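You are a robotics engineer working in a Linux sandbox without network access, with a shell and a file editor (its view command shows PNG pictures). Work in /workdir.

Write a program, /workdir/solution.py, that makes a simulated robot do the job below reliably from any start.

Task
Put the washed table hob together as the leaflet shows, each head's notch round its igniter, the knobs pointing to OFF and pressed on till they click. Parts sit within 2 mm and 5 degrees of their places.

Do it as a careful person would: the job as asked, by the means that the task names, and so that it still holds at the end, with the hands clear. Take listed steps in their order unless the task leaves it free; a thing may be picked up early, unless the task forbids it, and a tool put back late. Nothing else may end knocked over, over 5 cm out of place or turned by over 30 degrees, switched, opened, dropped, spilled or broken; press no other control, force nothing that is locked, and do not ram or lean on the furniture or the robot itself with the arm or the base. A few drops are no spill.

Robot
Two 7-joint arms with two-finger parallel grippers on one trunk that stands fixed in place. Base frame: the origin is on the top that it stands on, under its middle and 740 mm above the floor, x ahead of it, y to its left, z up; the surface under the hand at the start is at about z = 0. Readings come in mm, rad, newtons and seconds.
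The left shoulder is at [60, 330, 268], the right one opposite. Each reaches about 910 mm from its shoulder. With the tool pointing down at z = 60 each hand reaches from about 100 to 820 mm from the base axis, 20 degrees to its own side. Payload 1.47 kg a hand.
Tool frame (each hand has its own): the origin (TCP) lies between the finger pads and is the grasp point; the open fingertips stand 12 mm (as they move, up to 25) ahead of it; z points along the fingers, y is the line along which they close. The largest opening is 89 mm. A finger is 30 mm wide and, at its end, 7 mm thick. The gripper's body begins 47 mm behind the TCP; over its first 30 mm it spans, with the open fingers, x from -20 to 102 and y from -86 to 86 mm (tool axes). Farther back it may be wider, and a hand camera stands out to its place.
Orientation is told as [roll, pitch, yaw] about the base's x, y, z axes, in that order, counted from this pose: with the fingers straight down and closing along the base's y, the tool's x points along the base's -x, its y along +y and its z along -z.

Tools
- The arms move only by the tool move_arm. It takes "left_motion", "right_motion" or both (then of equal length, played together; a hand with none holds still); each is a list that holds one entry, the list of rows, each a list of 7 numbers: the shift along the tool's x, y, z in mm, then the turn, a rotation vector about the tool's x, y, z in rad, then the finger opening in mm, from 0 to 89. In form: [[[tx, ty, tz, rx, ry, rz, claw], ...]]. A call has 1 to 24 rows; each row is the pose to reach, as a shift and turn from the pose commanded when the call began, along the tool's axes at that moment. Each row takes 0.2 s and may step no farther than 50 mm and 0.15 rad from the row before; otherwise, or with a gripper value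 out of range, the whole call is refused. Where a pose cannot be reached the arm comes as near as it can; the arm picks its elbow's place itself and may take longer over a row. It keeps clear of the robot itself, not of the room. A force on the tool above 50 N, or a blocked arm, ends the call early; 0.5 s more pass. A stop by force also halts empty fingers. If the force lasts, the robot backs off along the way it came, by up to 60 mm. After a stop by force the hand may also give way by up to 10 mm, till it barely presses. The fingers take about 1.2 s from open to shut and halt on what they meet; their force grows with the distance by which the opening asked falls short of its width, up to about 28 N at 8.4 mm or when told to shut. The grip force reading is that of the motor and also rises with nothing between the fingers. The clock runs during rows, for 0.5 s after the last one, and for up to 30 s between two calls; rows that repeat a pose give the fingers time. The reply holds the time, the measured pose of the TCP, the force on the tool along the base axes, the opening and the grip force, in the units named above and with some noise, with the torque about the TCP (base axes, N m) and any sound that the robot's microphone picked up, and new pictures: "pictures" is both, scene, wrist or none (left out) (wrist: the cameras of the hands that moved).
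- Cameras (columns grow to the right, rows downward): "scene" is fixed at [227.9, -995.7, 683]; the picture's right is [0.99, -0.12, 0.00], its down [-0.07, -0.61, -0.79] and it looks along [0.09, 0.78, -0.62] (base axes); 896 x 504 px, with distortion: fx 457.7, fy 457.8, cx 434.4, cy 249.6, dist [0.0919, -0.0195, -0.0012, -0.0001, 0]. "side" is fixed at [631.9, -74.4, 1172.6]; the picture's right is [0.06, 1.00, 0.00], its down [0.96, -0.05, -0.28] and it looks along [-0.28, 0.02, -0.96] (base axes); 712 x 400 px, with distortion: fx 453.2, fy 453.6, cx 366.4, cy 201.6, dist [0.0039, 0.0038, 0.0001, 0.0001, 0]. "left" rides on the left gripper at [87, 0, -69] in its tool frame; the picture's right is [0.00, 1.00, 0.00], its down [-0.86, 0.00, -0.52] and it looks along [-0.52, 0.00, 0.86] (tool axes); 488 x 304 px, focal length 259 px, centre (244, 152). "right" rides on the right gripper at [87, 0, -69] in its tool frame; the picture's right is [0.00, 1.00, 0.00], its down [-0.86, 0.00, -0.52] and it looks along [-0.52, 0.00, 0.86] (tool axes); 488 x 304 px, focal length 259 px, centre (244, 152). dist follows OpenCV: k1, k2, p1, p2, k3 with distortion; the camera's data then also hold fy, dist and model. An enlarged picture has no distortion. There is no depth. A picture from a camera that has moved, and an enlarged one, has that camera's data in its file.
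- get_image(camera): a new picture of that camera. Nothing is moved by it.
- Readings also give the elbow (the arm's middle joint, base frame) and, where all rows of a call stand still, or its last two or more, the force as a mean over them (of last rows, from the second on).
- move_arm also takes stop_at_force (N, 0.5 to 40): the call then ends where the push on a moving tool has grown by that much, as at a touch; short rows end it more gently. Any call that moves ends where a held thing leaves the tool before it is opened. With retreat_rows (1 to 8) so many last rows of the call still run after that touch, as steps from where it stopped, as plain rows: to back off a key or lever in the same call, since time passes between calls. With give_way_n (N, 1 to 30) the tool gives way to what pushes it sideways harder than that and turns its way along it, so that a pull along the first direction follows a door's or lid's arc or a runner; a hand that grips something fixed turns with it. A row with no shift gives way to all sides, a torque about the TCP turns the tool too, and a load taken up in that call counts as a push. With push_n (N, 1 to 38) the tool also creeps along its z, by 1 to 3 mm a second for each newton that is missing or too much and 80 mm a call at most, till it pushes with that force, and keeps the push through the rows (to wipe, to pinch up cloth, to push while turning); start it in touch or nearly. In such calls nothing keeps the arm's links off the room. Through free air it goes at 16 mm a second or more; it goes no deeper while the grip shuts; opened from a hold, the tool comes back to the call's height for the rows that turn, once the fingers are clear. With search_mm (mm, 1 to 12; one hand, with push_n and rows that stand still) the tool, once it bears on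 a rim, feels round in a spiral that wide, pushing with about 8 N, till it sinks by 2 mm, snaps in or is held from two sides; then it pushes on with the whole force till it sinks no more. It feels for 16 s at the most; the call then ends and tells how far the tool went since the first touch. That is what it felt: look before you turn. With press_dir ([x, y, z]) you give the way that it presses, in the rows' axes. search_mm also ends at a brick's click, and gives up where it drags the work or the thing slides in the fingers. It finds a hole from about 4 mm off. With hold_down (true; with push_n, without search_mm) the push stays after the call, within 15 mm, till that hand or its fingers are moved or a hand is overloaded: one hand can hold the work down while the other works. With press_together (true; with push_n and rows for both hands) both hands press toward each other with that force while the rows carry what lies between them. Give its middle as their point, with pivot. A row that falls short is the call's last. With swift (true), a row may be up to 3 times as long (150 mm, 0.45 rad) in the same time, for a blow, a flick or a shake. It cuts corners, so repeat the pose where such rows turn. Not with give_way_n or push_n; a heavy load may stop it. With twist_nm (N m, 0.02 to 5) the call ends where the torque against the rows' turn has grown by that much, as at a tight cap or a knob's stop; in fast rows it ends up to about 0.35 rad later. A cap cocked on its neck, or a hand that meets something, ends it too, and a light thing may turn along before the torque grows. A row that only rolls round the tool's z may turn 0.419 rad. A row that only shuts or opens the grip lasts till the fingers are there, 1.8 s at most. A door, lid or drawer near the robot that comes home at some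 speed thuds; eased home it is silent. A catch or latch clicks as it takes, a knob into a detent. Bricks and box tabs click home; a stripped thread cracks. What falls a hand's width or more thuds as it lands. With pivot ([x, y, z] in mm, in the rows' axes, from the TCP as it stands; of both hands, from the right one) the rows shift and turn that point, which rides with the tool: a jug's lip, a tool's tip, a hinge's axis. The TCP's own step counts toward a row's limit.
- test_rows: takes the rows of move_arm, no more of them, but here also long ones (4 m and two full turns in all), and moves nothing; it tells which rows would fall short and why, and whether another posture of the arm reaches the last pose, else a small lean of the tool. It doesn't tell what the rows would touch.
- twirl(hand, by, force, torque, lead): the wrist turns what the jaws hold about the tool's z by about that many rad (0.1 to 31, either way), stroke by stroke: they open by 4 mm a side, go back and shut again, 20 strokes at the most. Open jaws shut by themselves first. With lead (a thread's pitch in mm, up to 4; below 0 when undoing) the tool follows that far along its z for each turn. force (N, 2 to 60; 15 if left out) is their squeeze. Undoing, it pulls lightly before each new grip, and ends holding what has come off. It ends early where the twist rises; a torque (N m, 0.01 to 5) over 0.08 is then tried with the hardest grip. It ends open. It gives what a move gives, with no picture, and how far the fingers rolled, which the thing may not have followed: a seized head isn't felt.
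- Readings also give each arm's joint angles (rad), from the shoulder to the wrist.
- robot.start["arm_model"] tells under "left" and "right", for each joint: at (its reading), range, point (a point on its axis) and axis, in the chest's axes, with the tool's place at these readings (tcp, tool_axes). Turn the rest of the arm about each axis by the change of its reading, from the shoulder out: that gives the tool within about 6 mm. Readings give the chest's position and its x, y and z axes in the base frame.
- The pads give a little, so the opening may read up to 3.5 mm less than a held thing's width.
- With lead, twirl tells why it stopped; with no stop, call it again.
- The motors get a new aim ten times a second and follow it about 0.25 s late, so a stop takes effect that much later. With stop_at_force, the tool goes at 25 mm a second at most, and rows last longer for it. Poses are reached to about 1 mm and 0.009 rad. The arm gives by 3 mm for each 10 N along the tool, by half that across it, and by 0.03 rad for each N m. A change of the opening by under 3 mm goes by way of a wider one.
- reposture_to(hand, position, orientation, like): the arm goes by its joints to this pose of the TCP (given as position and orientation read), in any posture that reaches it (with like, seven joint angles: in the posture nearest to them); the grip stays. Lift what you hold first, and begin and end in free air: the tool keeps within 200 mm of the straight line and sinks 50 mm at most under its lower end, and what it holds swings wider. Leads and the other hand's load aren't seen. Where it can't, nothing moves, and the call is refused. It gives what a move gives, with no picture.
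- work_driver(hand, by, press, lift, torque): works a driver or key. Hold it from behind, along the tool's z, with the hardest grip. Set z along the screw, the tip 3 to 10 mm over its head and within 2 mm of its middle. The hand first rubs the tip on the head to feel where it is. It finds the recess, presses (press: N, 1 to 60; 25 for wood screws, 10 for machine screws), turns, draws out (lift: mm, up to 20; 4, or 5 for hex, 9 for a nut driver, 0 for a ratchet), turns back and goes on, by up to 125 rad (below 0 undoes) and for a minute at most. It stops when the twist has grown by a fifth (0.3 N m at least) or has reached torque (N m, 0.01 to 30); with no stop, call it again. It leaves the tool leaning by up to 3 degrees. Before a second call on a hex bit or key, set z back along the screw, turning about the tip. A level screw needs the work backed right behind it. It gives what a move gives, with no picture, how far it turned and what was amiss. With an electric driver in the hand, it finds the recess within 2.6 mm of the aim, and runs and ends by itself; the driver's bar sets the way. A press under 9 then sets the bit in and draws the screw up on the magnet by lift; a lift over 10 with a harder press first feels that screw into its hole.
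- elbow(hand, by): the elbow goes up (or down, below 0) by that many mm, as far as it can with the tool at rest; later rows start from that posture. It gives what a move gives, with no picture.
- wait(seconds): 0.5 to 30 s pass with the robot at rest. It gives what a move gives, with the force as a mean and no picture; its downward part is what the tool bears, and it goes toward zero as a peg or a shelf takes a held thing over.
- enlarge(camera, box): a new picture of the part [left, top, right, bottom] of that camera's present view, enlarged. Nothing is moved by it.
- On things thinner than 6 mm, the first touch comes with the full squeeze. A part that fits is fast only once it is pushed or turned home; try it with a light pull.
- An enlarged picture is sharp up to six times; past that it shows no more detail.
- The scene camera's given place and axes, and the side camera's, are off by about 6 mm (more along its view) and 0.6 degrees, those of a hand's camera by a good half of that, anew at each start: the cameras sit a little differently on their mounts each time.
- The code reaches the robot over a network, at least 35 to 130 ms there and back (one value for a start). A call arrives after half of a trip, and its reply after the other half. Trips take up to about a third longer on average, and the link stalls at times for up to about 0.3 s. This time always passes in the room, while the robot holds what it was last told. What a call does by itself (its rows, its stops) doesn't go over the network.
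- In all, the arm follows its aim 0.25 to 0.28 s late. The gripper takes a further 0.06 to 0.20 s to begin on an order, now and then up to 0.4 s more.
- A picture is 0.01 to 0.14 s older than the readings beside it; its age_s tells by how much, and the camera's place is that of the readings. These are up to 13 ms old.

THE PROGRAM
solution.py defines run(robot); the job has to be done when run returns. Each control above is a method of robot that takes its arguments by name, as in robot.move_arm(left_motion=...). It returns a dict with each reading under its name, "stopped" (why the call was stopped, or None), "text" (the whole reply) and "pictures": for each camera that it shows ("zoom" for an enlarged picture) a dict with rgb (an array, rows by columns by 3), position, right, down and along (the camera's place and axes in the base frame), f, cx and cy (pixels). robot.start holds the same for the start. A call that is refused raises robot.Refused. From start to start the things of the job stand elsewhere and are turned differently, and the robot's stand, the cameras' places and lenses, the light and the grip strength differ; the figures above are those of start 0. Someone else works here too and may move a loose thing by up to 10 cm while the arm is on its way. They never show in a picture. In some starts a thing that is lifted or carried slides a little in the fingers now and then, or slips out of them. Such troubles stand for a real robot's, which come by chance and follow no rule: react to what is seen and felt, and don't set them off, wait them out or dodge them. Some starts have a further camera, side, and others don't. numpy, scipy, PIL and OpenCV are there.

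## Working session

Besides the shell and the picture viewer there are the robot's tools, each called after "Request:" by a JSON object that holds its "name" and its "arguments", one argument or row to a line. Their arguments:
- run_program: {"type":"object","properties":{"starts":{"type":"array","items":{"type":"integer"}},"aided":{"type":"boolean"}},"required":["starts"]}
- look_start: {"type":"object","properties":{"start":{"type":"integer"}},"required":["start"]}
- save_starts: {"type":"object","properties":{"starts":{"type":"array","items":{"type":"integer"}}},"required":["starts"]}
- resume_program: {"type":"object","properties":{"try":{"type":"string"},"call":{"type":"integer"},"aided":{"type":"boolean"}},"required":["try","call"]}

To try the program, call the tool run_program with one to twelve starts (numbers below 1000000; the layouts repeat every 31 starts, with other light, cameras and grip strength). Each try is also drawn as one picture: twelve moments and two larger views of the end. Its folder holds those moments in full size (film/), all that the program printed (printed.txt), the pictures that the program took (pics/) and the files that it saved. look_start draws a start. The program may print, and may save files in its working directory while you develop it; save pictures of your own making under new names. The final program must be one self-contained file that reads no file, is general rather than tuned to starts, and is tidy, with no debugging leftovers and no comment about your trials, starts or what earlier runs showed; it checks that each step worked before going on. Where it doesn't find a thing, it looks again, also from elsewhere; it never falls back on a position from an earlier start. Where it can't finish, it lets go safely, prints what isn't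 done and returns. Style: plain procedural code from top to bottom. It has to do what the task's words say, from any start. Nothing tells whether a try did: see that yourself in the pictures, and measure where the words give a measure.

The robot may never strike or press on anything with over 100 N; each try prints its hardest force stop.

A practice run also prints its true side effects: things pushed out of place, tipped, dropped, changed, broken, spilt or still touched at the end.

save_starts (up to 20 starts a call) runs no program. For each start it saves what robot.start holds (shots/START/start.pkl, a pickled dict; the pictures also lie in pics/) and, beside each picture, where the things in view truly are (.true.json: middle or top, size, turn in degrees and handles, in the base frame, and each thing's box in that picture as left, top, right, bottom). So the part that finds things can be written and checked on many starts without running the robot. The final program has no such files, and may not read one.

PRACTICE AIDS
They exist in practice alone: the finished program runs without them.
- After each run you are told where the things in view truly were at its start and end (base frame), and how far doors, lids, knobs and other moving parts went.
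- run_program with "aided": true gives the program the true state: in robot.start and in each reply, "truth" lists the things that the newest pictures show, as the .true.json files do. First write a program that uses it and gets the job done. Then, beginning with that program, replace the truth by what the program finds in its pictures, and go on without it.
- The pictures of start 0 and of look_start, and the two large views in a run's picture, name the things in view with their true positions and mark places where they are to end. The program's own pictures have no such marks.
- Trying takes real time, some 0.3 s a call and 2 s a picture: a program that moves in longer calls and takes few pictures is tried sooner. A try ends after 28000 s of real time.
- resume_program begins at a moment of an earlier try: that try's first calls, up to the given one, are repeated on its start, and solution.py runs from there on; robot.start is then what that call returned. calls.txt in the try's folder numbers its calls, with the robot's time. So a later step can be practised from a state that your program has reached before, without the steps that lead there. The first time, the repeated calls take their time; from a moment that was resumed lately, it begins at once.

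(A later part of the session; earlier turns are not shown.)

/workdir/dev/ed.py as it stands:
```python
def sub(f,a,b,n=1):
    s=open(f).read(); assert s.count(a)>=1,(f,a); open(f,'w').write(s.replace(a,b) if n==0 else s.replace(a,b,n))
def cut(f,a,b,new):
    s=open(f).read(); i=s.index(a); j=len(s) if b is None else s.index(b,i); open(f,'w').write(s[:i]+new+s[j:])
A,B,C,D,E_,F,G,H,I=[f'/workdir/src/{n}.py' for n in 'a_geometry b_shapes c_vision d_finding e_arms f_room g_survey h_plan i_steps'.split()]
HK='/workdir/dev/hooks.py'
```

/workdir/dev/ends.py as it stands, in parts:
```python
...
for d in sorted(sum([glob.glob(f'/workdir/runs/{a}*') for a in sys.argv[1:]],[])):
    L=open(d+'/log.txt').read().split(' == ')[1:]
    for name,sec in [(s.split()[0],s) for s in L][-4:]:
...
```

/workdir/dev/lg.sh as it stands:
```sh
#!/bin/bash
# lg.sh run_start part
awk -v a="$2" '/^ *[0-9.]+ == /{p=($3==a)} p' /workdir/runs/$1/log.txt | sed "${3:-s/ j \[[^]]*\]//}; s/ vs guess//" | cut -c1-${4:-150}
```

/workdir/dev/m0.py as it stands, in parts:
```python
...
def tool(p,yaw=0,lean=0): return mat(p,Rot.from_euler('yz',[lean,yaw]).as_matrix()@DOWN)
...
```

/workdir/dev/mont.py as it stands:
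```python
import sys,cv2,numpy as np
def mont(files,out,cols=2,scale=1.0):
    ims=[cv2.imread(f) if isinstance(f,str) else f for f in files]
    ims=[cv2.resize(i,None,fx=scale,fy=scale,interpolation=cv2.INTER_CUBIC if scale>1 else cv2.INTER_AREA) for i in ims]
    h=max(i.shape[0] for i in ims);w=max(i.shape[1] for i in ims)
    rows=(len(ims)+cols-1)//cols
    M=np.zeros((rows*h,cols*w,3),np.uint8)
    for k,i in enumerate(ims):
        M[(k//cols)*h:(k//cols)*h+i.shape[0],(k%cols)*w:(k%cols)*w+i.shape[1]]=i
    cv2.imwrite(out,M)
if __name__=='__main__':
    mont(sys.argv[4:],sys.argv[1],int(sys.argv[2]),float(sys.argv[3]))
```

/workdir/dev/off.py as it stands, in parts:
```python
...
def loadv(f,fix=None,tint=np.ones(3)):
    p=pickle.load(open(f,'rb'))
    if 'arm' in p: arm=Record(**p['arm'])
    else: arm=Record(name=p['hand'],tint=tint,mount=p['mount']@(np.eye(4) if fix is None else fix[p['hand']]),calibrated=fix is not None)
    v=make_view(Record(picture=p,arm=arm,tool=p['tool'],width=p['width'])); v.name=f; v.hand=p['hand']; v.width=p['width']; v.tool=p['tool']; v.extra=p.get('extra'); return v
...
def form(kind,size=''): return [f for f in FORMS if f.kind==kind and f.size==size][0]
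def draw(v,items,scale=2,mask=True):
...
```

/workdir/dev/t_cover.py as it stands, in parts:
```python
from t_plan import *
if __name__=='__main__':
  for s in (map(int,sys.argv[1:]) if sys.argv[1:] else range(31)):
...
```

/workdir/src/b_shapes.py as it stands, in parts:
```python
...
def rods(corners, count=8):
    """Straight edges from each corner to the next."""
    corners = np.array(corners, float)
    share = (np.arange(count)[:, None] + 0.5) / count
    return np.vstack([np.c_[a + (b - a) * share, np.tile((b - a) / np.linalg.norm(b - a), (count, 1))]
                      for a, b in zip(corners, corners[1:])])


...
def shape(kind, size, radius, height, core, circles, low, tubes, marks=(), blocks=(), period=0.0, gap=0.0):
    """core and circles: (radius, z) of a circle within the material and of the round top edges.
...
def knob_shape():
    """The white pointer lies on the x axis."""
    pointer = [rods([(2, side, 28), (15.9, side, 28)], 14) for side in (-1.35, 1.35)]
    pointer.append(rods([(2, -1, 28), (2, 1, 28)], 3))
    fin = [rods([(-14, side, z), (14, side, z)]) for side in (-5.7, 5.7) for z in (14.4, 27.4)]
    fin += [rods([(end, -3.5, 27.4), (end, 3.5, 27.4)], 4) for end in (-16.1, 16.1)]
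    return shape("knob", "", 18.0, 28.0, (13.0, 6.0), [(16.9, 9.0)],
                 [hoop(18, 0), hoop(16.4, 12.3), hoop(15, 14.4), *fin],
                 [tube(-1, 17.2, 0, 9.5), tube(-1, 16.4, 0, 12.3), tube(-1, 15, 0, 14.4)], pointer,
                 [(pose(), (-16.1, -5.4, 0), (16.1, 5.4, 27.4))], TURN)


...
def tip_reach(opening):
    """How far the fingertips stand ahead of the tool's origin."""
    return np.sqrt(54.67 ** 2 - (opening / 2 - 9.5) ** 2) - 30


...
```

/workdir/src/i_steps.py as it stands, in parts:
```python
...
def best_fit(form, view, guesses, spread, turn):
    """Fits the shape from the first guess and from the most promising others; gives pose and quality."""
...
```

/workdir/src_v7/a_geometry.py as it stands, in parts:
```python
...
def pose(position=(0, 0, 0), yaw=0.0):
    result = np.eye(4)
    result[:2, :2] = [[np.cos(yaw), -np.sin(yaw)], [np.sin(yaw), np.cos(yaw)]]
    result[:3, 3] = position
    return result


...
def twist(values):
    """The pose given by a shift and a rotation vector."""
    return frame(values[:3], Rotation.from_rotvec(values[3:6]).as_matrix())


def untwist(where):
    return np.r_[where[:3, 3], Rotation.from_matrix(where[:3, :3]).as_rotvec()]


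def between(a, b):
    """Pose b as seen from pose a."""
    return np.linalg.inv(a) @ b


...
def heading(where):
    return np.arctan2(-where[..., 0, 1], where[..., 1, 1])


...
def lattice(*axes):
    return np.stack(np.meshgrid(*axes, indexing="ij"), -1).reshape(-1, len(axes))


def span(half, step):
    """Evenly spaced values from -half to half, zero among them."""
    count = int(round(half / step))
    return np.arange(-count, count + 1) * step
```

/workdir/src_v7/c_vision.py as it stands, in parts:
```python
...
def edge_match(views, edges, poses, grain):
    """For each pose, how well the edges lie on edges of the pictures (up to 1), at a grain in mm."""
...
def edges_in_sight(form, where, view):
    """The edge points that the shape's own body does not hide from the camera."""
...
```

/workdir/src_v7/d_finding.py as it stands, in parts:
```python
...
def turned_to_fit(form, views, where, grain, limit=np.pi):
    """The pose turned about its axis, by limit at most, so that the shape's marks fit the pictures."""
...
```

View /workdir/dev/b.png

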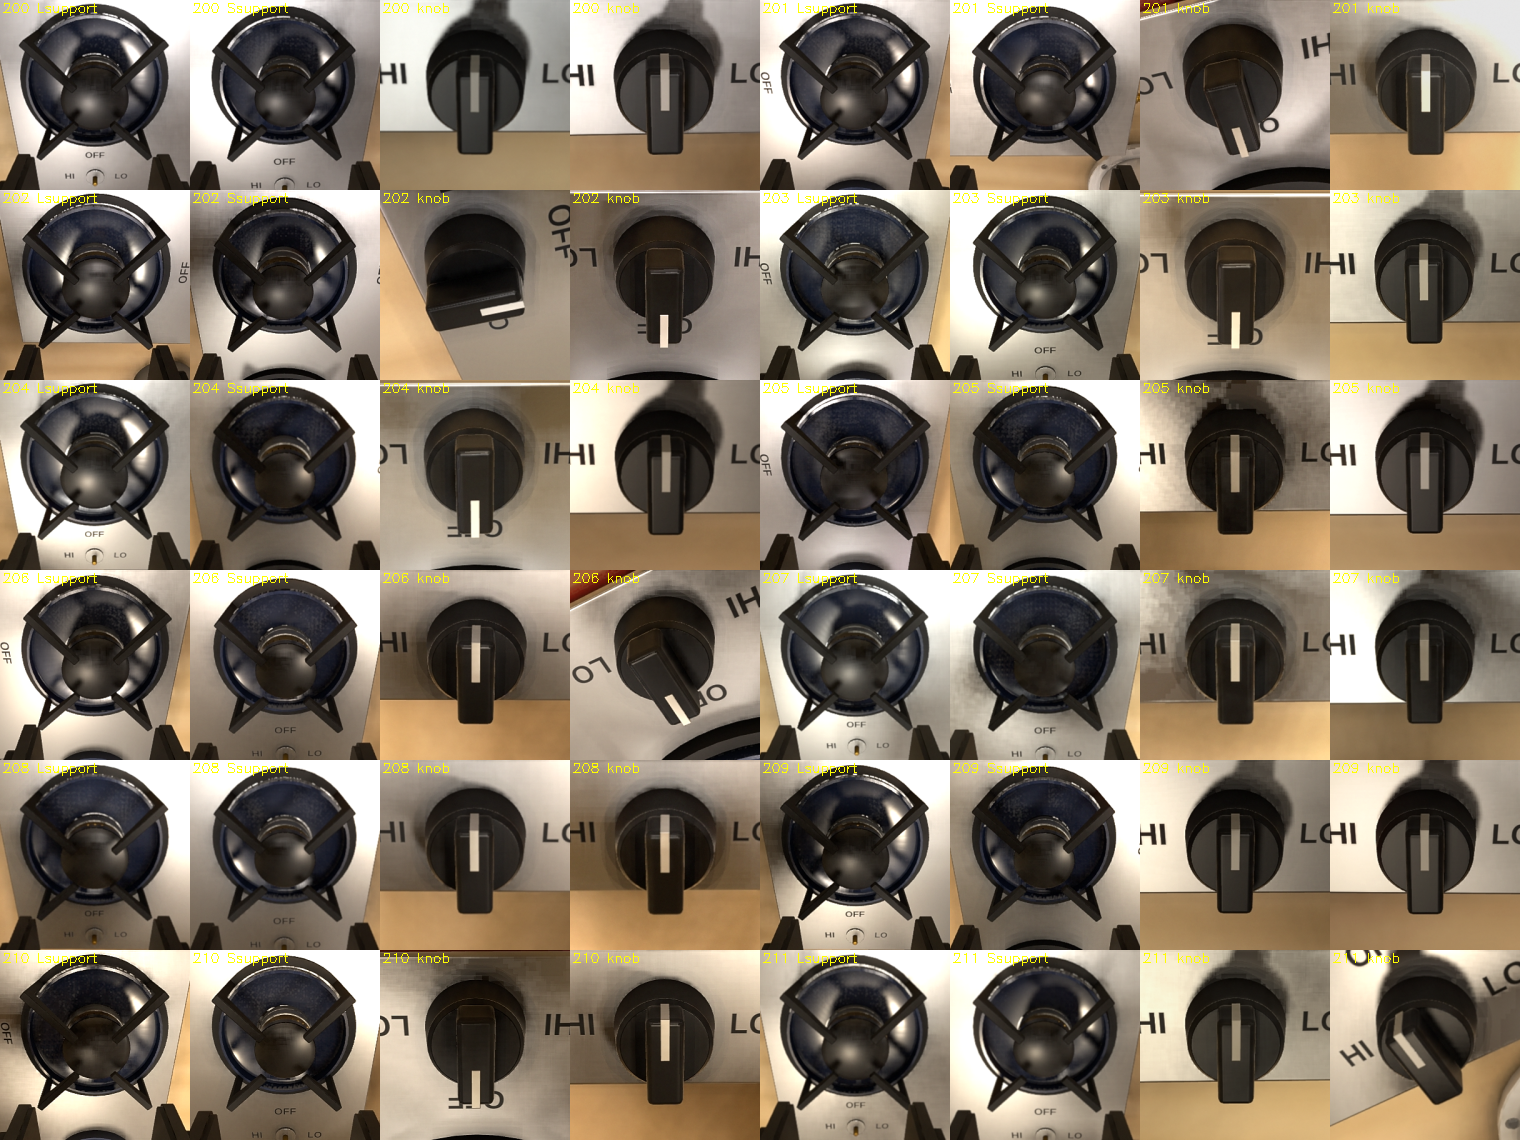

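```bash
cd /workdir; for s in 201 202 208 209; do echo "-- $s"; dev/lg.sh 029_start$s knob | grep -v "elbow\|out of reach\|plan \|standing"; done
```

```text
-- 201
 514.7 == knob (636.1,-413.7,0.0 y111.5 t0.0)
 533.9   pick True w 33.8
 541.1   held s082.pkl q0.31 w 32.7 slide(tool) None
 542.7   held s083.pkl q0.59 w 32.7 slide(tool) [4.0 0.2 -2.1 |1.0 -6.0 0.2]
 546.7   lowered short 14.5 xy err [-0.7  0. ] F [-0.4 -0.4  1.2] w 32.7
 553.6    ! right (205.7,-72.9,97.8 y-98.8 t20.5) w 32.7 F [-0.59 -0.38  6.61] stopped in row 8 (right hand): it sank and bears again, or is held from
 553.6   press 9 {'search_mm': 3} moved [  1.6   4.7 -11.6] F [-0.59 -0.38  6.61]
 557.7   seated s084.pkl q0.68 (205.2,-76.2,65.0 y-84.0 t0.0) [0.5 -0.6 0.0 |-0.0 0.0 0.6]
 557.7 == knob (679.1,121.6,0.0 y-38.2 t0.0)
 591.0   pick True w 34.2
 595.3   held s088.pkl q0.60 w 34.2 slide(tool) [1.3 0.2 -0.7 |3.2 1.7 5.0]
 600.5    ! left (383.5,-53.5,95.0 y-109.7 t28.6) w 34.2 F [-2.3  0.6 -1.3] None {'heard': 'snap'}
 600.5   lowered short 0.2 xy err [ 0.1 -0.2] F [-2.3  0.6 -1.3] w 34.2
 604.4   seated s089.pkl q0.65 (381.4,-59.1,65.0 y-78.7 t0.0) [0.3 -0.6 0.0 |-0.0 0.0 5.8]
 613.0   seated s090.pkl q0.76 (381.9,-58.4,65.0 y-79.8 t0.0) [-0.6 0.6 0.0 |0.0 -0.0 -1.1]
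 622.5    ! left (382.3,-58.7,132.8 y100.0 t0.1) w 12.0 F [ 1.2 -0.3  0.2] None {'heard': 'pop'}
 622.5   pick True w 12.0
 623.6   held s092.pkl q0.80 w 12.0 slide(tool) [-0.5 0.0 2.0 |0.1 3.0 0.1]
 627.3   lowered short 10.2 xy err [-0.4 -1.5] F [0.  0.  0.3] w 12.0
 633.3    ! left (382.0,-59.2,105.2 y94.9 t1.2) w 12.0 F [-1.27  0.9   6.66] stopped in row 8 (left hand): it sank and bears again, or is held from tw
 633.3   press 9 {'search_mm': 3} moved [  0.4   3.8 -11.9] F [-1.27  0.9   6.66]
 636.9   seated s093.pkl q0.77 (381.7,-58.2,65.0 y-85.0 t0.0) [-0.5 -0.2 0.0 |0.0 -0.0 -0.5]
 655.1   reposture left True [-3.1, 1.2, 2.4, 2.1, -0.8, 2.0, 1.0] [-1.5, -0.6, -0.0, 2.2, -0.0, 1.5, 0.0]
 655.1 END search:Lring Lring:2picks press:knob press:knob knob:2picks repost
-- 202
 538.1 == knob (126.7,-222.3,0.0 y18.9 t0.0)
 568.3   pick True w 33.1
 571.1   held s087.pkl q0.66 w 33.1 slide(tool) [0.6 -0.2 -0.2 |0.0 1.8 -0.5]
 575.8    ! right (215.1,-14.5,95.1 y-18.5 t20.3) w 33.1 F [-3.5  0.2 -1.5] None {'heard': 'snap'}
 575.8   lowered short 0.1 xy err [-0.2  0.1] F [-3.5  0.2 -1.5] w 33.1
 579.3   seated s088.pkl q0.70 (219.2,-16.0,65.0 y86.3 t0.0) [-0.2 0.0 0.0 |0.0 -0.0 -0.7]
 579.3 == knob (263.2,466.9,0.0 y10.7 t0.0)
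 603.6   pick True w 12.4
 610.6   held s091.pkl q0.44 w 12.4 slide(tool) None
 611.9   held s092.pkl q0.48 w 12.4 slide(tool) [0.3 -0.1 5.2 |0.1 12.0 -0.1]
 617.7   lowered short 3.2 xy err [-0.  -0.9] F [ 0.8 -1.9 -0.6] w 12.4
 626.1    ! left (397.5,-18.0,109.5 y-92.7 t11.2) w 12.4 F [-1.99 -0.12  7.71] stopped in row 8 (left hand): it sank and bears again, or is held from 
 626.1   press 9 {'search_mm': 3} moved [ 0.6 -1.  -2. ] F [-1.99 -0.12  7.71]
 628.2   press 22 {} moved [ 0.1 -1.6 -2.5] F [-7.49  5.03 18.7 ]
 632.6   seated s093.pkl q0.72 (395.9,-26.4,65.0 y86.2 t0.0) [-1.4 -0.0 0.0 |0.0 0.0 -0.8]
 641.5   seated s094.pkl q0.54 (396.1,-25.5,69.4 y86.7 t8.6) [0.9 -0.1 4.4 |0.1 -8.6 0.4]
 650.2   pick True w 12.1
 651.5   held s096.pkl q0.80 w 12.1 slide(tool) [0.3 -0.1 3.8 |0.0 12.0 -0.1]
 656.5    ! left (395.9,-33.4,107.7 y86.7 t11.0) w 12.1 F [-0.7  1.3  0.9] None {'heard': 'snap'}
 656.5   lowered short -0.3 xy err [ 0.3 -0.1] F [-0.7  1.3  0.9] w 12.1
 660.1   seated s097.pkl q0.78 (396.5,-24.7,65.0 y86.8 t0.0) [0.3 -0.4 0.0 |0.0 0.0 -0.2]
 670.7 END SLIP:Ldish search:Ldish Ldish:2picks search:Sdish Sdish:2picks press:Shead press:knob press:knob knob:2picks
-- 208
 554.2 == knob (554.6,389.4,0.0 y-27.0 t0.0)
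 572.3   pick True w 12.2
 577.4   held s083.pkl q0.80 w 12.2 slide(tool) [0.8 -0.5 -0.0 |0.1 3.3 -0.5]
 582.5    ! left (208.4,156.5,106.4 y95.1 t2.8) w 12.2 F [0.4 1.1 0.4] None {'heard': 'snap'}
 582.5   lowered short 0.2 xy err [ 0.1 -0.7] F [0.4 1.1 0.4] w 12.2
 586.1   seated s084.pkl q0.77 (208.5,157.8,65.0 y-84.7 t0.0) [-0.3 0.2 0.0 |0.0 -0.0 0.6]
 586.1 == knob (454.2,-238.7,0.0 y22.3 t0.0)
 601.1   pick True w 11.8
 605.8   held s087.pkl q0.59 w 11.8 slide(tool) [0.3 -0.1 4.8 |-0.1 12.3 -0.4]
 610.0   lowered short 4.3 xy err [-0.1  1. ] F [-0.9  0.8  0.5] w 11.8
 618.0    ! left (383.8,164.3,110.3 y95.3 t11.6) w 11.8 F [-0.82  1.9   7.56] stopped in row 8 (left hand): it sank and bears again, or is held from t
 618.0   press 9 {'search_mm': 3} moved [-1.7  0.9 -2.3] F [-0.82  1.9   7.56]
 620.3   press 22 {} moved [ 0.6 -0.2 -1. ] F [-6.99  5.39 20.25]
 625.5   seated s088.pkl q0.73 (384.6,173.7,65.0 y-85.0 t0.0) [-1.6 -0.0 0.0 |0.0 -0.0 0.3]
 629.7   seated s089.pkl q0.73 (384.6,173.1,65.0 y-84.8 t0.0) [0.6 -0.0 0.0 |-0.0 -0.0 0.2]
 638.8   pick True w 12.1
 639.9   held s091.pkl q0.81 w 12.1 slide(tool) [0.6 0.3 -0.0 |0.2 3.0 -0.0]
 645.2    ! left (384.7,170.1,105.5 y94.7 t2.9) w 12.1 F [0.2 1.1 2.1] None {'heard': 'snap'}
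 645.2   lowered short -0.2 xy err [-0.3 -0.1] F [0.2 1.1 2.1] w 12.1
 648.8   seated s092.pkl q0.77 (384.8,172.3,65.0 y-85.2 t0.0) [-0.3 0.1 0.0 |0.0 0.0 0.1]
 656.2 END noroute: repost SLIP:Lhead search:Lhead Lhead:2picks press:Shead press:knob press:knob knob:2picks
-- 209
 552.6 == knob (441.6,-460.0,0.0 y54.5 t0.0)
 578.7   pick True w 11.9
 583.8   held s090.pkl q0.77 w 11.9 slide(tool) [1.7 -0.0 -0.0 |0.4 3.2 -0.5]
 588.7    ! right (246.7,-41.9,105.7 y179.4 t2.2) w 11.9 F [ 4.7  0.4 -3. ] None {'heard': 'snap'}
 588.7   lowered short 0.4 xy err [1. 0.] F [ 4.7  0.4 -3. ] w 11.9
 592.6   seated s091.pkl q0.68 (245.6,-41.7,65.0 y-0.5 t0.0) [-0.4 0.2 0.0 |-0.0 -0.0 -0.5]
 592.6 == knob (500.0,549.1,0.0 y170.0 t0.0)
 619.2   pick True w 12.0
 625.4   held s095.pkl q0.43 w 12.0 slide(tool) None
 626.8   held s096.pkl q0.43 w 12.0 slide(tool) None
 637.9   lowered short 6.1 xy err [0.7 0.9] F [-1.7 -0.3  1.6] w 12.0
 658.2   pick True w 12.1
 664.5   held s100.pkl q0.82 w 12.1 slide(tool) [-0.6 -0.7 2.5 |0.1 2.5 -0.0]
 668.4   lowered short 7.7 xy err [-0.6  0.1] F [-0.4  0.2  0. ] w 12.1
 671.0    ! left (247.3,134.9,105.4 y-179.7 t1.0) w 12.1 F [-4.19  1.84  3.98] stopped in row 8 (left hand): it sank and bears again, or is held from 
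 671.0   press 9 {'search_mm': 3} moved [-1.5 -0.3 -9.3] F [-4.19  1.84  3.98]
 674.5   seated s101.pkl q0.70 (245.3,135.3,65.0 y0.6 t0.0) [-0.7 0.1 0.0 |-0.0 -0.0 0.6]
 683.9 END repost SLIP:Shead search:Shead Shead:2picks repost SLIP:Scap search:Scap Scap:2picks press:knob knob:2picks
```

```bash
cd /workdir/dev; cat > t_kn.py <<'E'
from off import *
ims=[]
def held_fit(v,F,guess,slides,turn=12*DEG):
    pads=v.tool@pose((0,0,tip_reach(v.width)-5))
    G=np.array([guess]+[pads@twist(s)@between(pads,guess) for s in slides])
    return best_fit(F,v,G,LOOSE,turn)
def slide(v,guess,w):
    h0=between(v.tool,guess); r=between(v.tool,w); e=untwist(pose(-h0[:3,3])@r@np.linalg.inv(h0)@pose(h0[:3,3])); return np.r_[e[:3],e[3:]/DEG].round(1)
if __name__=='__main__':
  for f in ['201/s082','201/s083','202/s091','202/s092','208/s087','209/s095','209/s096','209/s100']:
    a,b=f.split('/'); v=loadv(f'/workdir/runs/029_start{a}/{b}.pkl'); x=v.extra; F=form(x['kind'],x['size']); guess=x['guess']
    pads=v.tool@pose((0,0,tip_reach(v.width)-5)); R=[]
    for ang in np.arange(-40,41,8):
      for dz in (0,4,8):
        for dx in (-4,0,4):
          g=pads@twist([dx,0,dz,0,ang*DEG,0])@between(pads,guess)
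          R.append((edge_match([v],edges_in_sight(F,g,v),g[None],2.0)[0],g))
    R=sorted(R,key=lambda r:-r[0])[:12]
    fits=[fit(F,[v],g,LOOSE,(2.5,1.5,1.0,0.7,0.5)) for m,g in R]; w,q=max(fits,key=lambda r:r[1])
    print(f,f"old q{x['q']:.2f}",slide(v,guess,x['fit']),f'new q{q:.2f}',slide(v,guess,w))
    v.colour=v.colour*1.6
    for P in (x['fit'],w):
        im=draw(v,[(F,P)],1,False); h,wd=im.shape[:2]; ims.append(cv2.resize(im[:,(wd-h)//2:(wd+h)//2],(380,380),interpolation=cv2.INTER_AREA))
  mont(ims,'b.png',4)
E
python3 t_kn.py
```

```text
201/s082 old q0.31 [  7.2  -0.5  -3.1   1.3 -23.9  -9.1] new q0.66 [ 0.7  0.2  1.2  0.9 -6.   0.3]
201/s083 old q0.59 [ 0.9  0.1  1.   1.  -6.   0.2] new q0.65 [-2.4 -0.2  3.8  0.7 -8.3 -0.8]
202/s091 old q0.44 [ 0.4 -0.1  5.   0.4 12.2  2.4] new q0.68 [-0.6 -0.1  5.6  0.3  2.8 -0.3]
202/s092 old q0.48 [ 0.3 -0.1  5.2  0.1 12.  -0.1] new q0.69 [-0.4 -0.   5.4  0.2  2.9 -0.1]
208/s087 old q0.59 [ 0.3 -0.1  4.8 -0.1 12.3 -0.4] new q0.80 [-0.2 -0.1  5.  -0.   3.1 -0.5]
209/s095 old q0.43 [ 0.2  0.7 -1.6 -0.6 -5.8  0.8] new q0.76 [-0.7  0.4  8.4 -0.1  2.5 -0.3]
209/s096 old q0.43 [ 0.3  0.8 -1.8 -1.  -5.7 -0.4] new q0.73 [-0.6  0.5  8.3 -0.2  2.6 -0.4]
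209/s100 old q0.82 [-0.6 -0.7  2.5  0.1  2.5 -0. ] new q0.83 [-0.6 -0.7  2.5  0.1  2.6 -0. ]
```

View /workdir/dev/b.png

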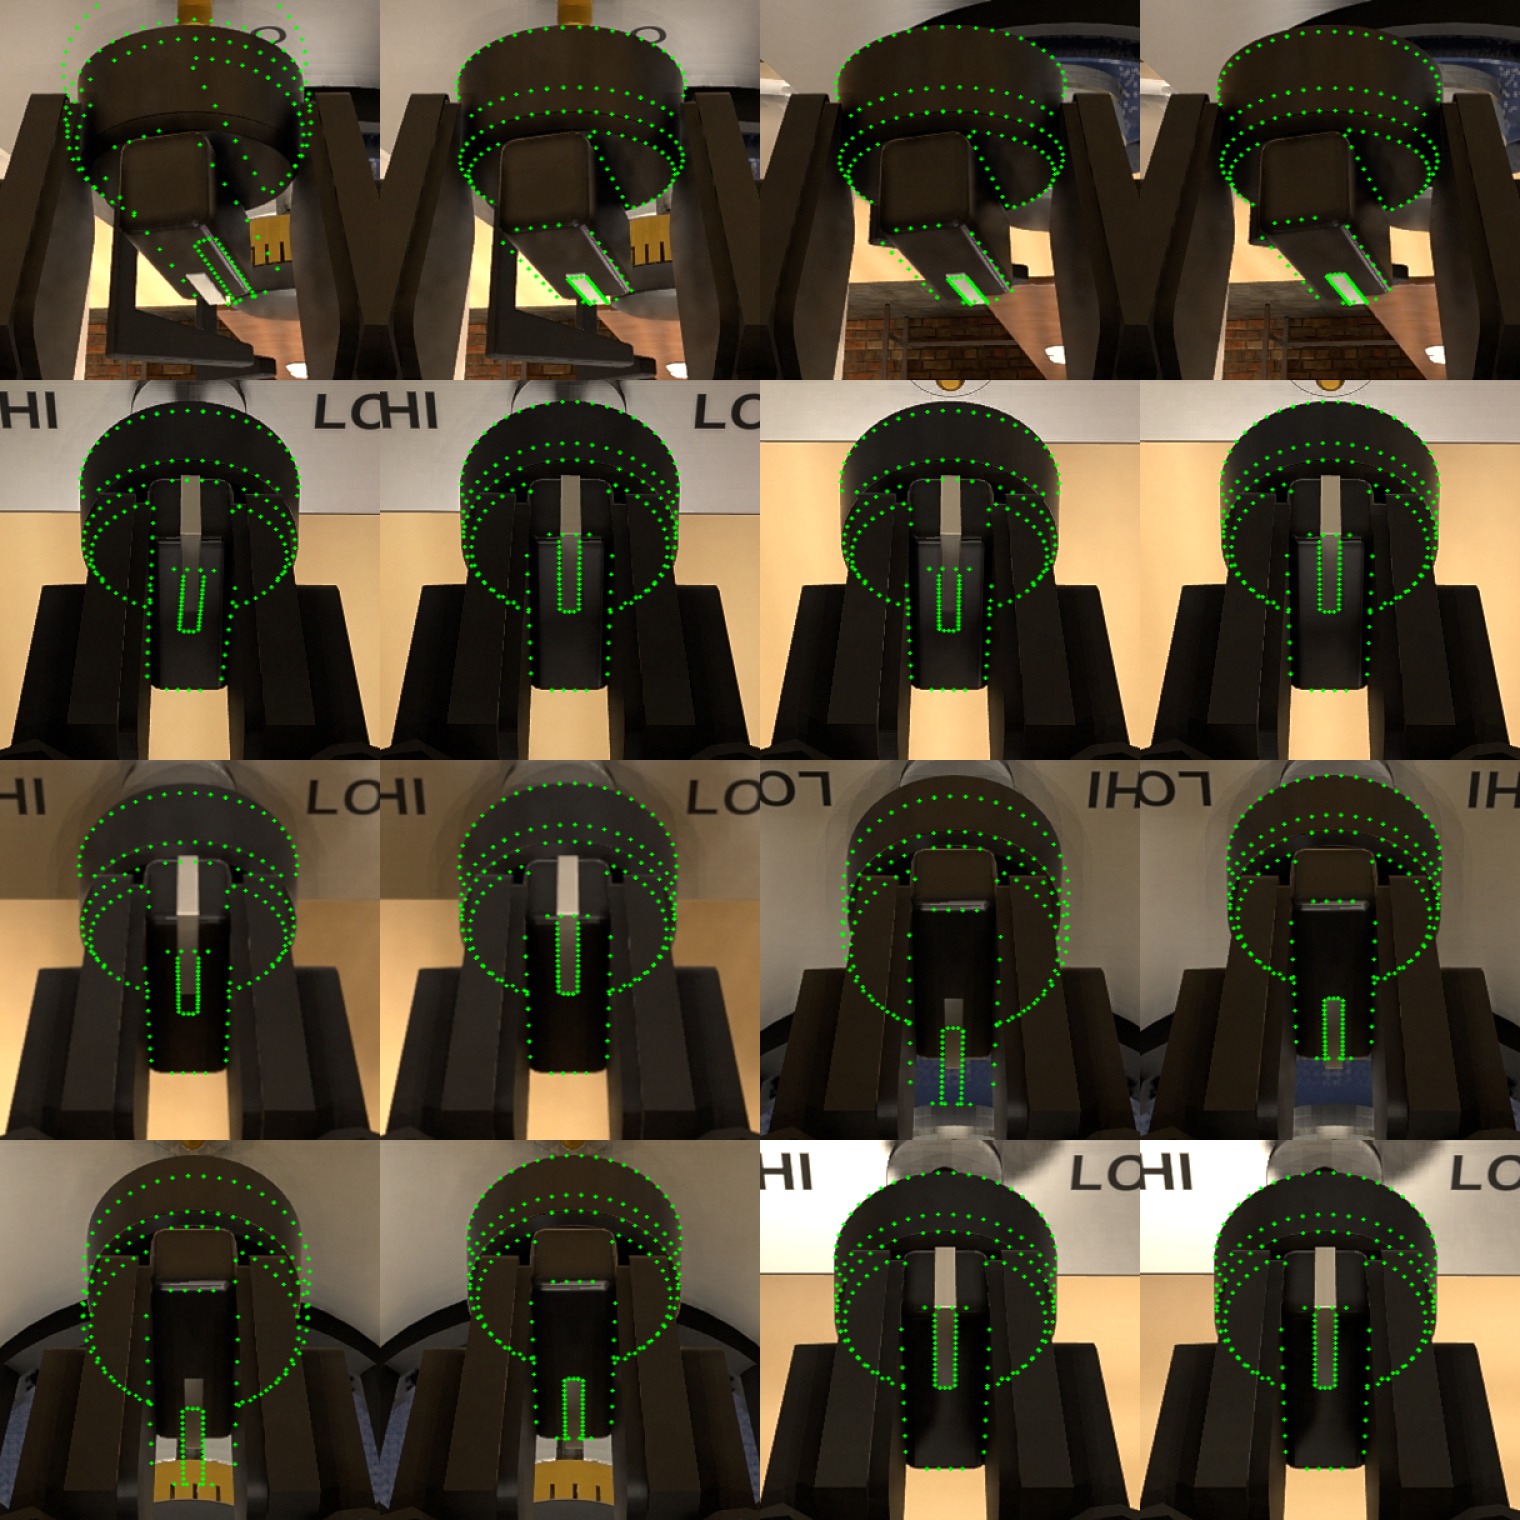

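```bash
cd /workdir/dev; cat > t_kn2.py <<'E'
from t_kn import *
def bf(form,view,guesses,spread,turn,n,alledges,sep):
    edges=(edges_in_sight if alledges else rims_in_sight)(form,guesses[0],view)
    merit=edge_match([view],edges,guesses,2.5)
    starts=[guesses[0]]
    for index in np.argsort(-merit)[:80]:
        if len(starts)<n and all(abs(untwist(between(s,guesses[index]))*(1,1,1,30,30,0)).max()>sep for s in starts): starts.append(guesses[index])
    fits=[fit(form,[view],turned_to_fit(form,[view],s,2.0,turn),spread,(2.5,1.5)) for s in starts]
    where=max(fits,key=lambda r:r[1])[0]
    where=turned_to_fit(form,[view],where@pose(yaw=heading(between(where,guesses[0]))),1.0,turn)
    return fit(form,[view],where,spread,(1.5,1.0,0.7,0.5))
import re
R=[]
for d in sorted(glob.glob('/workdir/runs/029*')+glob.glob('/workdir/runs/02[3467]*')):
    if not glob.glob(d+'/log.txt'): continue
    for f,q in re.findall(r'held (s\d+.pkl) q([\d.]+)',open(d+'/log.txt').read()):
        if float(q)<0.66 and glob.glob(d+'/'+f):
            v=loadv(d+'/'+f); x=v.extra; F=form(x['kind'],x['size']); guess=x['guess']
            pads=v.tool@pose((0,0,tip_reach(v.width)-5))
            slides=lattice(span(10,2.5),[0],np.arange(-2.5,11,2.5),[0],span(24,8)*DEG,[0])
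            G=np.array([guess]+[pads@twist(s)@between(pads,guess) for s in slides])
            slides=lattice(span(10,2),[0],np.arange(-2,11,2),[0],span(24,4)*DEG,[0])
            G2=np.array([guess]+[pads@twist(s)@between(pads,guess) for s in slides])
            out=[bf(F,v,G,LOOSE,12*DEG,6,True,3),bf(F,v,G2,LOOSE,12*DEG,9,True,3)]
            print(d[-8:],f[:4],F.kind[:4],f"q{x['q']:.2f}",slide(v,guess,x['fit'])[[0,2,4,5]],*[f'| q{q:.2f} {slide(v,guess,w)[[0,2,4,5]]}' for w,q in out],flush=True)
E
timeout 550 python3 t_kn2.py
```

```text
_start68 s062 supp q0.63 [-0.8  0.4  0.1  0.1] | q0.63 [-0.8  0.4  0.1  0.1] | q0.63 [-0.8  0.4  0.1  0.1]
_start68 s072 knob q0.58 [-0.1  1.7  2.7 -1.4] | q0.58 [-0.1  1.7  2.7 -1.4] | q0.58 [-0.1  1.7  2.7 -1.4]
_start83 s065 supp q0.62 [0.  2.  0.3 1. ] | q0.62 [0.  2.  0.3 1. ] | q0.63 [-0.1  2.4 -0.2  0.2]
_start83 s076 knob q0.64 [-0.6  2.   3.2  2.4] | q0.65 [-0.6  2.   3.3  2.4] | q0.62 [-0.6  2.   3.1  2. ]
_start83 s080 knob q0.53 [-12.    6.9  14.7  -5.6] | q0.62 [-1.7 15.4  2.6  9.3] | q0.64 [-1.9 15.6  2.5  9.9]
_start88 s067 knob q0.63 [ 0.4 -0.7  2.5 -0.4] | q0.63 [ 0.4 -0.7  2.5 -0.4] | q0.65 [ 0.4 -0.7  2.4 -0.4]
start114 s073 supp q0.65 [ 0.2  0.2 -0.1 -0. ] | q0.65 [ 0.2  0.2 -0.1 -0. ] | q0.65 [ 0.2  0.2 -0.1 -0. ]
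start122 s037 dish q0.39 [-0.4 -0.6  0.3  2.8] | q0.39 [-0.4 -0.6  0.3  2.8] | q0.67 [-2.1  1.9  0.   0. ]
start122 s080 supp q0.64 [ 1.1  0.6 -0.2  0.2] | q0.64 [ 1.1  0.6 -0.2  0.2] | q0.64 [ 1.1  0.6 -0.2  0.2]
start122 s084 supp q0.63 [-0.  -0.  -0.2  0.3] | q0.63 [-0.  -0.  -0.2  0.3] | q0.63 [-0.  -0.  -0.2  0.3]
start201 s082 knob q0.31 [  7.2  -3.1 -23.9  -9.1] | q0.64 [ 0.8  1.1 -6.1  0.3] | q0.65 [ 0.8  1.1 -6.1  0.2]
start201 s083 knob q0.59 [ 0.9  1.  -6.   0.2] | q0.60 [ 0.9  1.  -6.   0.1] | q0.58 [ 0.9  1.  -6.   0.1]
start201 s088 knob q0.60 [ 1.8 -1.2  1.7  5. ] | q0.60 [ 1.8 -1.2  1.7  4.8] | q0.59 [ 1.8 -1.2  1.7  4.8]
start202 s091 knob q0.44 [ 0.4  5.  12.2  2.4] | q0.48 [ 8.9  6.8  3.8 -0.3] | q0.47 [ 5.4  4.7 -2.8 -0.6]
start202 s092 knob q0.48 [ 0.3  5.2 12.  -0.1] | q0.52 [ 5.4  4.8 -2.7 -0.8] | q0.48 [ 7.3  5.4 -3.4  0. ]
start204 s085 knob q0.61 [ 0.7  1.8  4.8 -0. ] | q0.61 [ 0.7  1.8  4.8 -0. ] | q0.61 [ 0.7  1.8  4.8 -0. ]
start205 s085 supp q0.53 [ 0.6  3.5 -1.2 -1.7] | q0.53 [ 0.6  3.5 -1.2 -1.7] | q0.73 [0.7 1.9 0.2 0.3]
start206 s077 supp q0.60 [0.5 1.3 1.  2.9] | q0.76 [-0.   2.9 -0.2  0.4] | q0.75 [-0.1  2.9 -0.2  0.4]
start206 s094 knob q0.65 [0.3 0.8 2.1 1.9] | q0.56 [ 0.6 -0.4  0.3  0.1] | q0.66 [0.4 0.7 2.1 2.2]
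start208 s087 knob q0.59 [ 0.3  4.8 12.3 -0.4] | q0.61 [ 4.8  4.7 -4.1 -0.2] | q0.61 [ 4.8  4.7 -4.1 -0.2]
start209 s095 knob q0.43 [ 0.2 -1.6 -5.8  0.8] | q0.53 [ 4.8  7.7 -2.9 -0.1] | q0.53 [ 4.8  7.7 -2.9 -0.2]
start209 s096 knob q0.43 [ 0.3 -1.8 -5.7 -0.4] | q0.45 [ 3.2  7.3 -9.8 -0.7] | q0.63 [ 0.3  7.9 12.2  0.2]
start211 s069 supp q0.63 [ 0.8  0.7 -0.1 -0.2] | q0.63 [ 0.8  0.7 -0.1 -0.2] | q0.63 [ 0.8  0.7 -0.1 -0.2]
start211 s082 knob q0.55 [0.3 0.9 3.  0.3] | q0.60 [0.3 0.9 3.  0.3] | q0.58 [0.3 0.8 3.  0.3]
```

```bash
cd /workdir/dev; cat > t_kn2.py <<'E'
from t_kn import *
def bf(form,view,guesses,spread,turn,n,pen,full,grain=2.5):
    merit=edge_match([view],edges_in_sight(form,guesses[0],view),guesses,grain)
    merit-=pen*np.arccos(np.clip(guesses[:,:3,2]@guesses[0,:3,2],-1,1))
    starts=[guesses[0]]
    for index in np.argsort(-merit)[:80]:
        if len(starts)<n and all(abs(untwist(between(s,guesses[index]))*(1,1,1,30,30,0)).max()>3 for s in starts): starts.append(guesses[index])
    fits=[fit(form,[view],turned_to_fit(form,[view],s,2.0,turn),spread,full) for s in starts]
    where=max(fits,key=lambda r:r[1])[0]
    where=turned_to_fit(form,[view],where@pose(yaw=heading(between(where,guesses[0]))),1.0,turn)
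    return fit(form,[view],where,spread,(1.5,1.0,0.7,0.5))
import re
R=[]; TT=np.zeros(4)
for d in sorted(glob.glob('/workdir/runs/029*')+glob.glob('/workdir/runs/02[3467]*')):
    if not glob.glob(d+'/log.txt'): continue
    for f,q in re.findall(r'held (s\d+.pkl) q([\d.]+)',open(d+'/log.txt').read()):
        if float(q)<0.61 and glob.glob(d+'/'+f):
            v=loadv(d+'/'+f); x=v.extra; F=form(x['kind'],x['size']); guess=x['guess']
            pads=v.tool@pose((0,0,tip_reach(v.width)-5))
            slides=lattice(span(10,2),[0],np.arange(-2,17,2),[0],span(24,4)*DEG,[0])
            G=np.array([guess]+[pads@twist(s)@between(pads,guess) for s in slides]); out=[]
            for k,a in enumerate([(8,0.5,(2.5,1.5)),(8,0.5,(2.5,1.5,0.8)),(8,0.5,(1.5,0.8),1.5),(12,0.3,(2,1.2,0.7),1.5)]):
                t=time.time(); out.append(bf(F,v,G,LOOSE,12*DEG,*a)); TT[k]+=time.time()-t
            print(d[-3:],f[:4],F.kind[:4],f"q{x['q']:.2f}",*[f'| q{q:.2f} {slide(v,guess,w)[[0,2,4]]}' for w,q in out],flush=True); R.append([q for w,q in out])
print(np.mean(R,0),TT/len(R))
E
timeout 550 python3 t_kn2.py
```

```text
t68 s072 knob q0.58 | q0.58 [-0.1  1.7  2.7] | q0.57 [-0.2  1.7  2.8] | q0.56 [-0.1  1.7  2.7] | q0.57 [-0.2  1.7  2.7]
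t83 s080 knob q0.53 | q0.48 [-3.  18.   4.4] | q0.57 [-2.2 16.   2.3] | q0.56 [-2.3 16.   2.4] | q0.54 [-2.5 16.3  2.1]
122 s037 dish q0.39 | q0.67 [-2.1  1.9  0. ] | q0.73 [-2.   0.7 -0.5] | q0.59 [-3.3  2.1 -1.6] | q0.63 [-2.2  2.  -0.1]
201 s082 knob q0.31 | q0.64 [ 0.8  1.1 -6.1] | q0.62 [ 0.8  1.1 -6. ] | q0.65 [ 0.7  1.2 -6. ] | q0.64 [ 0.8  1.1 -6.1]
201 s083 knob q0.59 | q0.58 [ 0.9  1.  -6. ] | q0.63 [ 1.6  0.6 -5.4] | q0.58 [ 0.7  1.2 -6.1] | q0.58 [ 0.5  1.3 -6.1]
201 s088 knob q0.60 | q0.65 [ 1.8 -1.1  1.8] | q0.58 [ 1.8 -1.2  1.7] | q0.61 [ 1.8 -1.2  1.6] | q0.59 [ 1.9 -1.3  1.7]
202 s091 knob q0.44 | q0.49 [7.7 7.5 1.2] | q0.48 [ 7.3  5.6 -3.1] | q0.48 [8.9 7.  4. ] | q0.52 [8.  9.6 5.4]
202 s092 knob q0.48 | q0.48 [ 7.3  5.4 -3.4] | q0.52 [ 7.9 10.   6. ] | q0.59 [-2.7  2.1 -1.4] | q0.47 [8.1 9.5 5.6]
205 s085 supp q0.53 | q0.73 [0.7 1.9 0.2] | q0.72 [0.7 1.9 0.2] | q0.73 [0.7 1.9 0.2] | q0.73 [0.7 1.9 0.2]
206 s077 supp q0.60 | q0.75 [-0.1  2.9 -0.2] | q0.76 [-0.   2.9 -0.2] | q0.76 [-0.   2.9 -0.2] | q0.74 [-0.   2.9 -0.2]
208 s087 knob q0.59 | q0.60 [ 4.8  4.7 -4.2] | q0.61 [ 4.7  5.  -3.9] | q0.61 [ 4.7  4.8 -4.1] | q0.77 [-0.3  5.   3.1]
209 s095 knob q0.43 | q0.76 [-0.7  8.4  2.6] | q0.76 [-0.7  8.4  2.6] | q0.76 [-0.7  8.4  2.5] | q0.76 [-0.7  8.4  2.5]
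209 s096 knob q0.43 | q0.74 [-0.6  8.3  2.4] | q0.73 [-0.6  8.3  2.5] | q0.75 [-0.6  8.1  2.3] | q0.74 [-0.6  8.3  2.5]
211 s082 knob q0.55 | q0.59 [0.3 0.9 3. ] | q0.58 [0.3 0.8 3. ] | q0.57 [0.3 0.9 3. ] | q0.59 [0.3 0.9 3. ]
[0.62357027 0.63409418 0.62822126 0.63338354] [0.3849497  0.34537477 0.28843851 0.47230594]
```

```bash
cd /workdir; python3 - <<'E'
exec(open('/workdir/dev/ed.py').read())
sub(B,'''    fin += [rods([(end, -3.5, 27.4), (end, 3.5, 27.4)], 4) for end in (-16.1, 16.1)]
''','''    fin += [rods([(end, -3.5, 27.4), (end, 3.5, 27.4)], 4) for end in (-16.1, 16.1)]
    fin += [rods([(16.3, side, 15), (16.3, side, 27)]) for side in (-1.35, 1.35)]
''')
E
cd dev; sed -i 's/merit-=pen\*np.arccos.*/merit-=pen*np.arccos(np.clip(guesses[:,:3,2]@guesses[0,:3,2],-1,1))+lat*np.hypot(*(guesses[:,:2,3]-guesses[0,:2,3]).T)/; s/full,grain=2.5)/full,grain=2.5,lat=0)/; s/\[(8,0.5,(2.5,1.5)),.*\])/[(8,0.5,(2.5,1.5,0.8)),(8,0.3,(2.5,1.5,0.8),2.5,0.01),(10,0.3,(2,1.2,0.7),1.5,0.01),(10,0.1,(2,1.2,0.7),2,0.02)])/' t_kn2.py; timeout 550 python3 t_kn2.py
```

```text
t68 s072 knob q0.58 | q0.57 [-0.2  1.7  2.8] | q0.57 [-0.2  1.7  2.8] | q0.57 [-0.2  1.7  2.7] | q0.57 [-0.1  1.7  2.7]
t83 s080 knob q0.53 | q0.57 [-2.2 16.   2.3] | q0.57 [-2.2 16.   2.3] | q0.60 [-1.8 15.5  2.6] | q0.56 [-2.2 15.9  2.4]
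122 s037 dish q0.39 | q0.73 [-2.   0.7 -0.5] | q0.73 [-2.   0.7 -0.5] | q0.63 [-2.2  2.  -0.1] | q0.73 [-2.1  1.  -0.5]
201 s082 knob q0.31 | q0.62 [ 0.8  1.1 -6. ] | q0.65 [ 0.8  1.1 -6.1] | q0.64 [ 0.8  1.1 -6.1] | q0.64 [ 0.8  1.1 -6.1]
201 s083 knob q0.59 | q0.63 [ 1.6  0.6 -5.4] | q0.61 [ 1.5  0.6 -5.3] | q0.56 [ 0.9  1.  -6.1] | q0.56 [ 0.9  1.  -6.1]
201 s088 knob q0.60 | q0.58 [ 1.8 -1.2  1.7] | q0.61 [ 1.9 -1.3  1.7] | q0.61 [ 1.8 -1.2  1.8] | q0.61 [ 1.8 -1.2  1.8]
202 s091 knob q0.44 | q0.68 [-0.5  5.6  3. ] | q0.68 [-0.5  5.6  3. ] | q0.63 [-0.6  5.6  2.9] | q0.63 [-0.6  5.7  2.9]
202 s092 knob q0.48 | q0.72 [-0.5  5.6  3. ] | q0.62 [-0.5  5.6  2.9] | q0.68 [-0.5  5.6  3. ] | q0.68 [-0.5  5.6  3. ]
205 s085 supp q0.53 | q0.72 [0.7 1.9 0.2] | q0.72 [0.7 1.9 0.2] | q0.73 [0.7 1.9 0.2] | q0.73 [0.7 1.9 0.2]
206 s077 supp q0.60 | q0.76 [-0.   2.9 -0.2] | q0.76 [-0.   2.9 -0.2] | q0.74 [-0.   2.9 -0.2] | q0.74 [-0.   2.9 -0.2]
208 s087 knob q0.59 | q0.82 [-0.2  5.   3.1] | q0.82 [-0.2  5.   3.1] | q0.82 [-0.2  5.   3.1] | q0.82 [-0.2  5.   3.1]
209 s095 knob q0.43 | q0.76 [-0.7  8.4  2.6] | q0.76 [-0.7  8.4  2.5] | q0.74 [-0.7  8.4  2.5] | q0.76 [-0.7  8.5  2.6]
209 s096 knob q0.43 | q0.73 [-0.6  8.3  2.5] | q0.74 [-0.6  8.3  2.5] | q0.74 [-0.6  8.3  2.5] | q0.75 [-0.6  8.3  2.5]
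211 s082 knob q0.55 | q0.63 [0.3 0.8 2.8] | q0.63 [0.3 0.8 2.8] | q0.65 [0.3 0.8 2.8] | q0.66 [0.4 0.8 2.9]
[0.68006407 0.67597658 0.66806008 0.67366116] [0.48486221 0.42794781 0.49847385 0.45336131]
```

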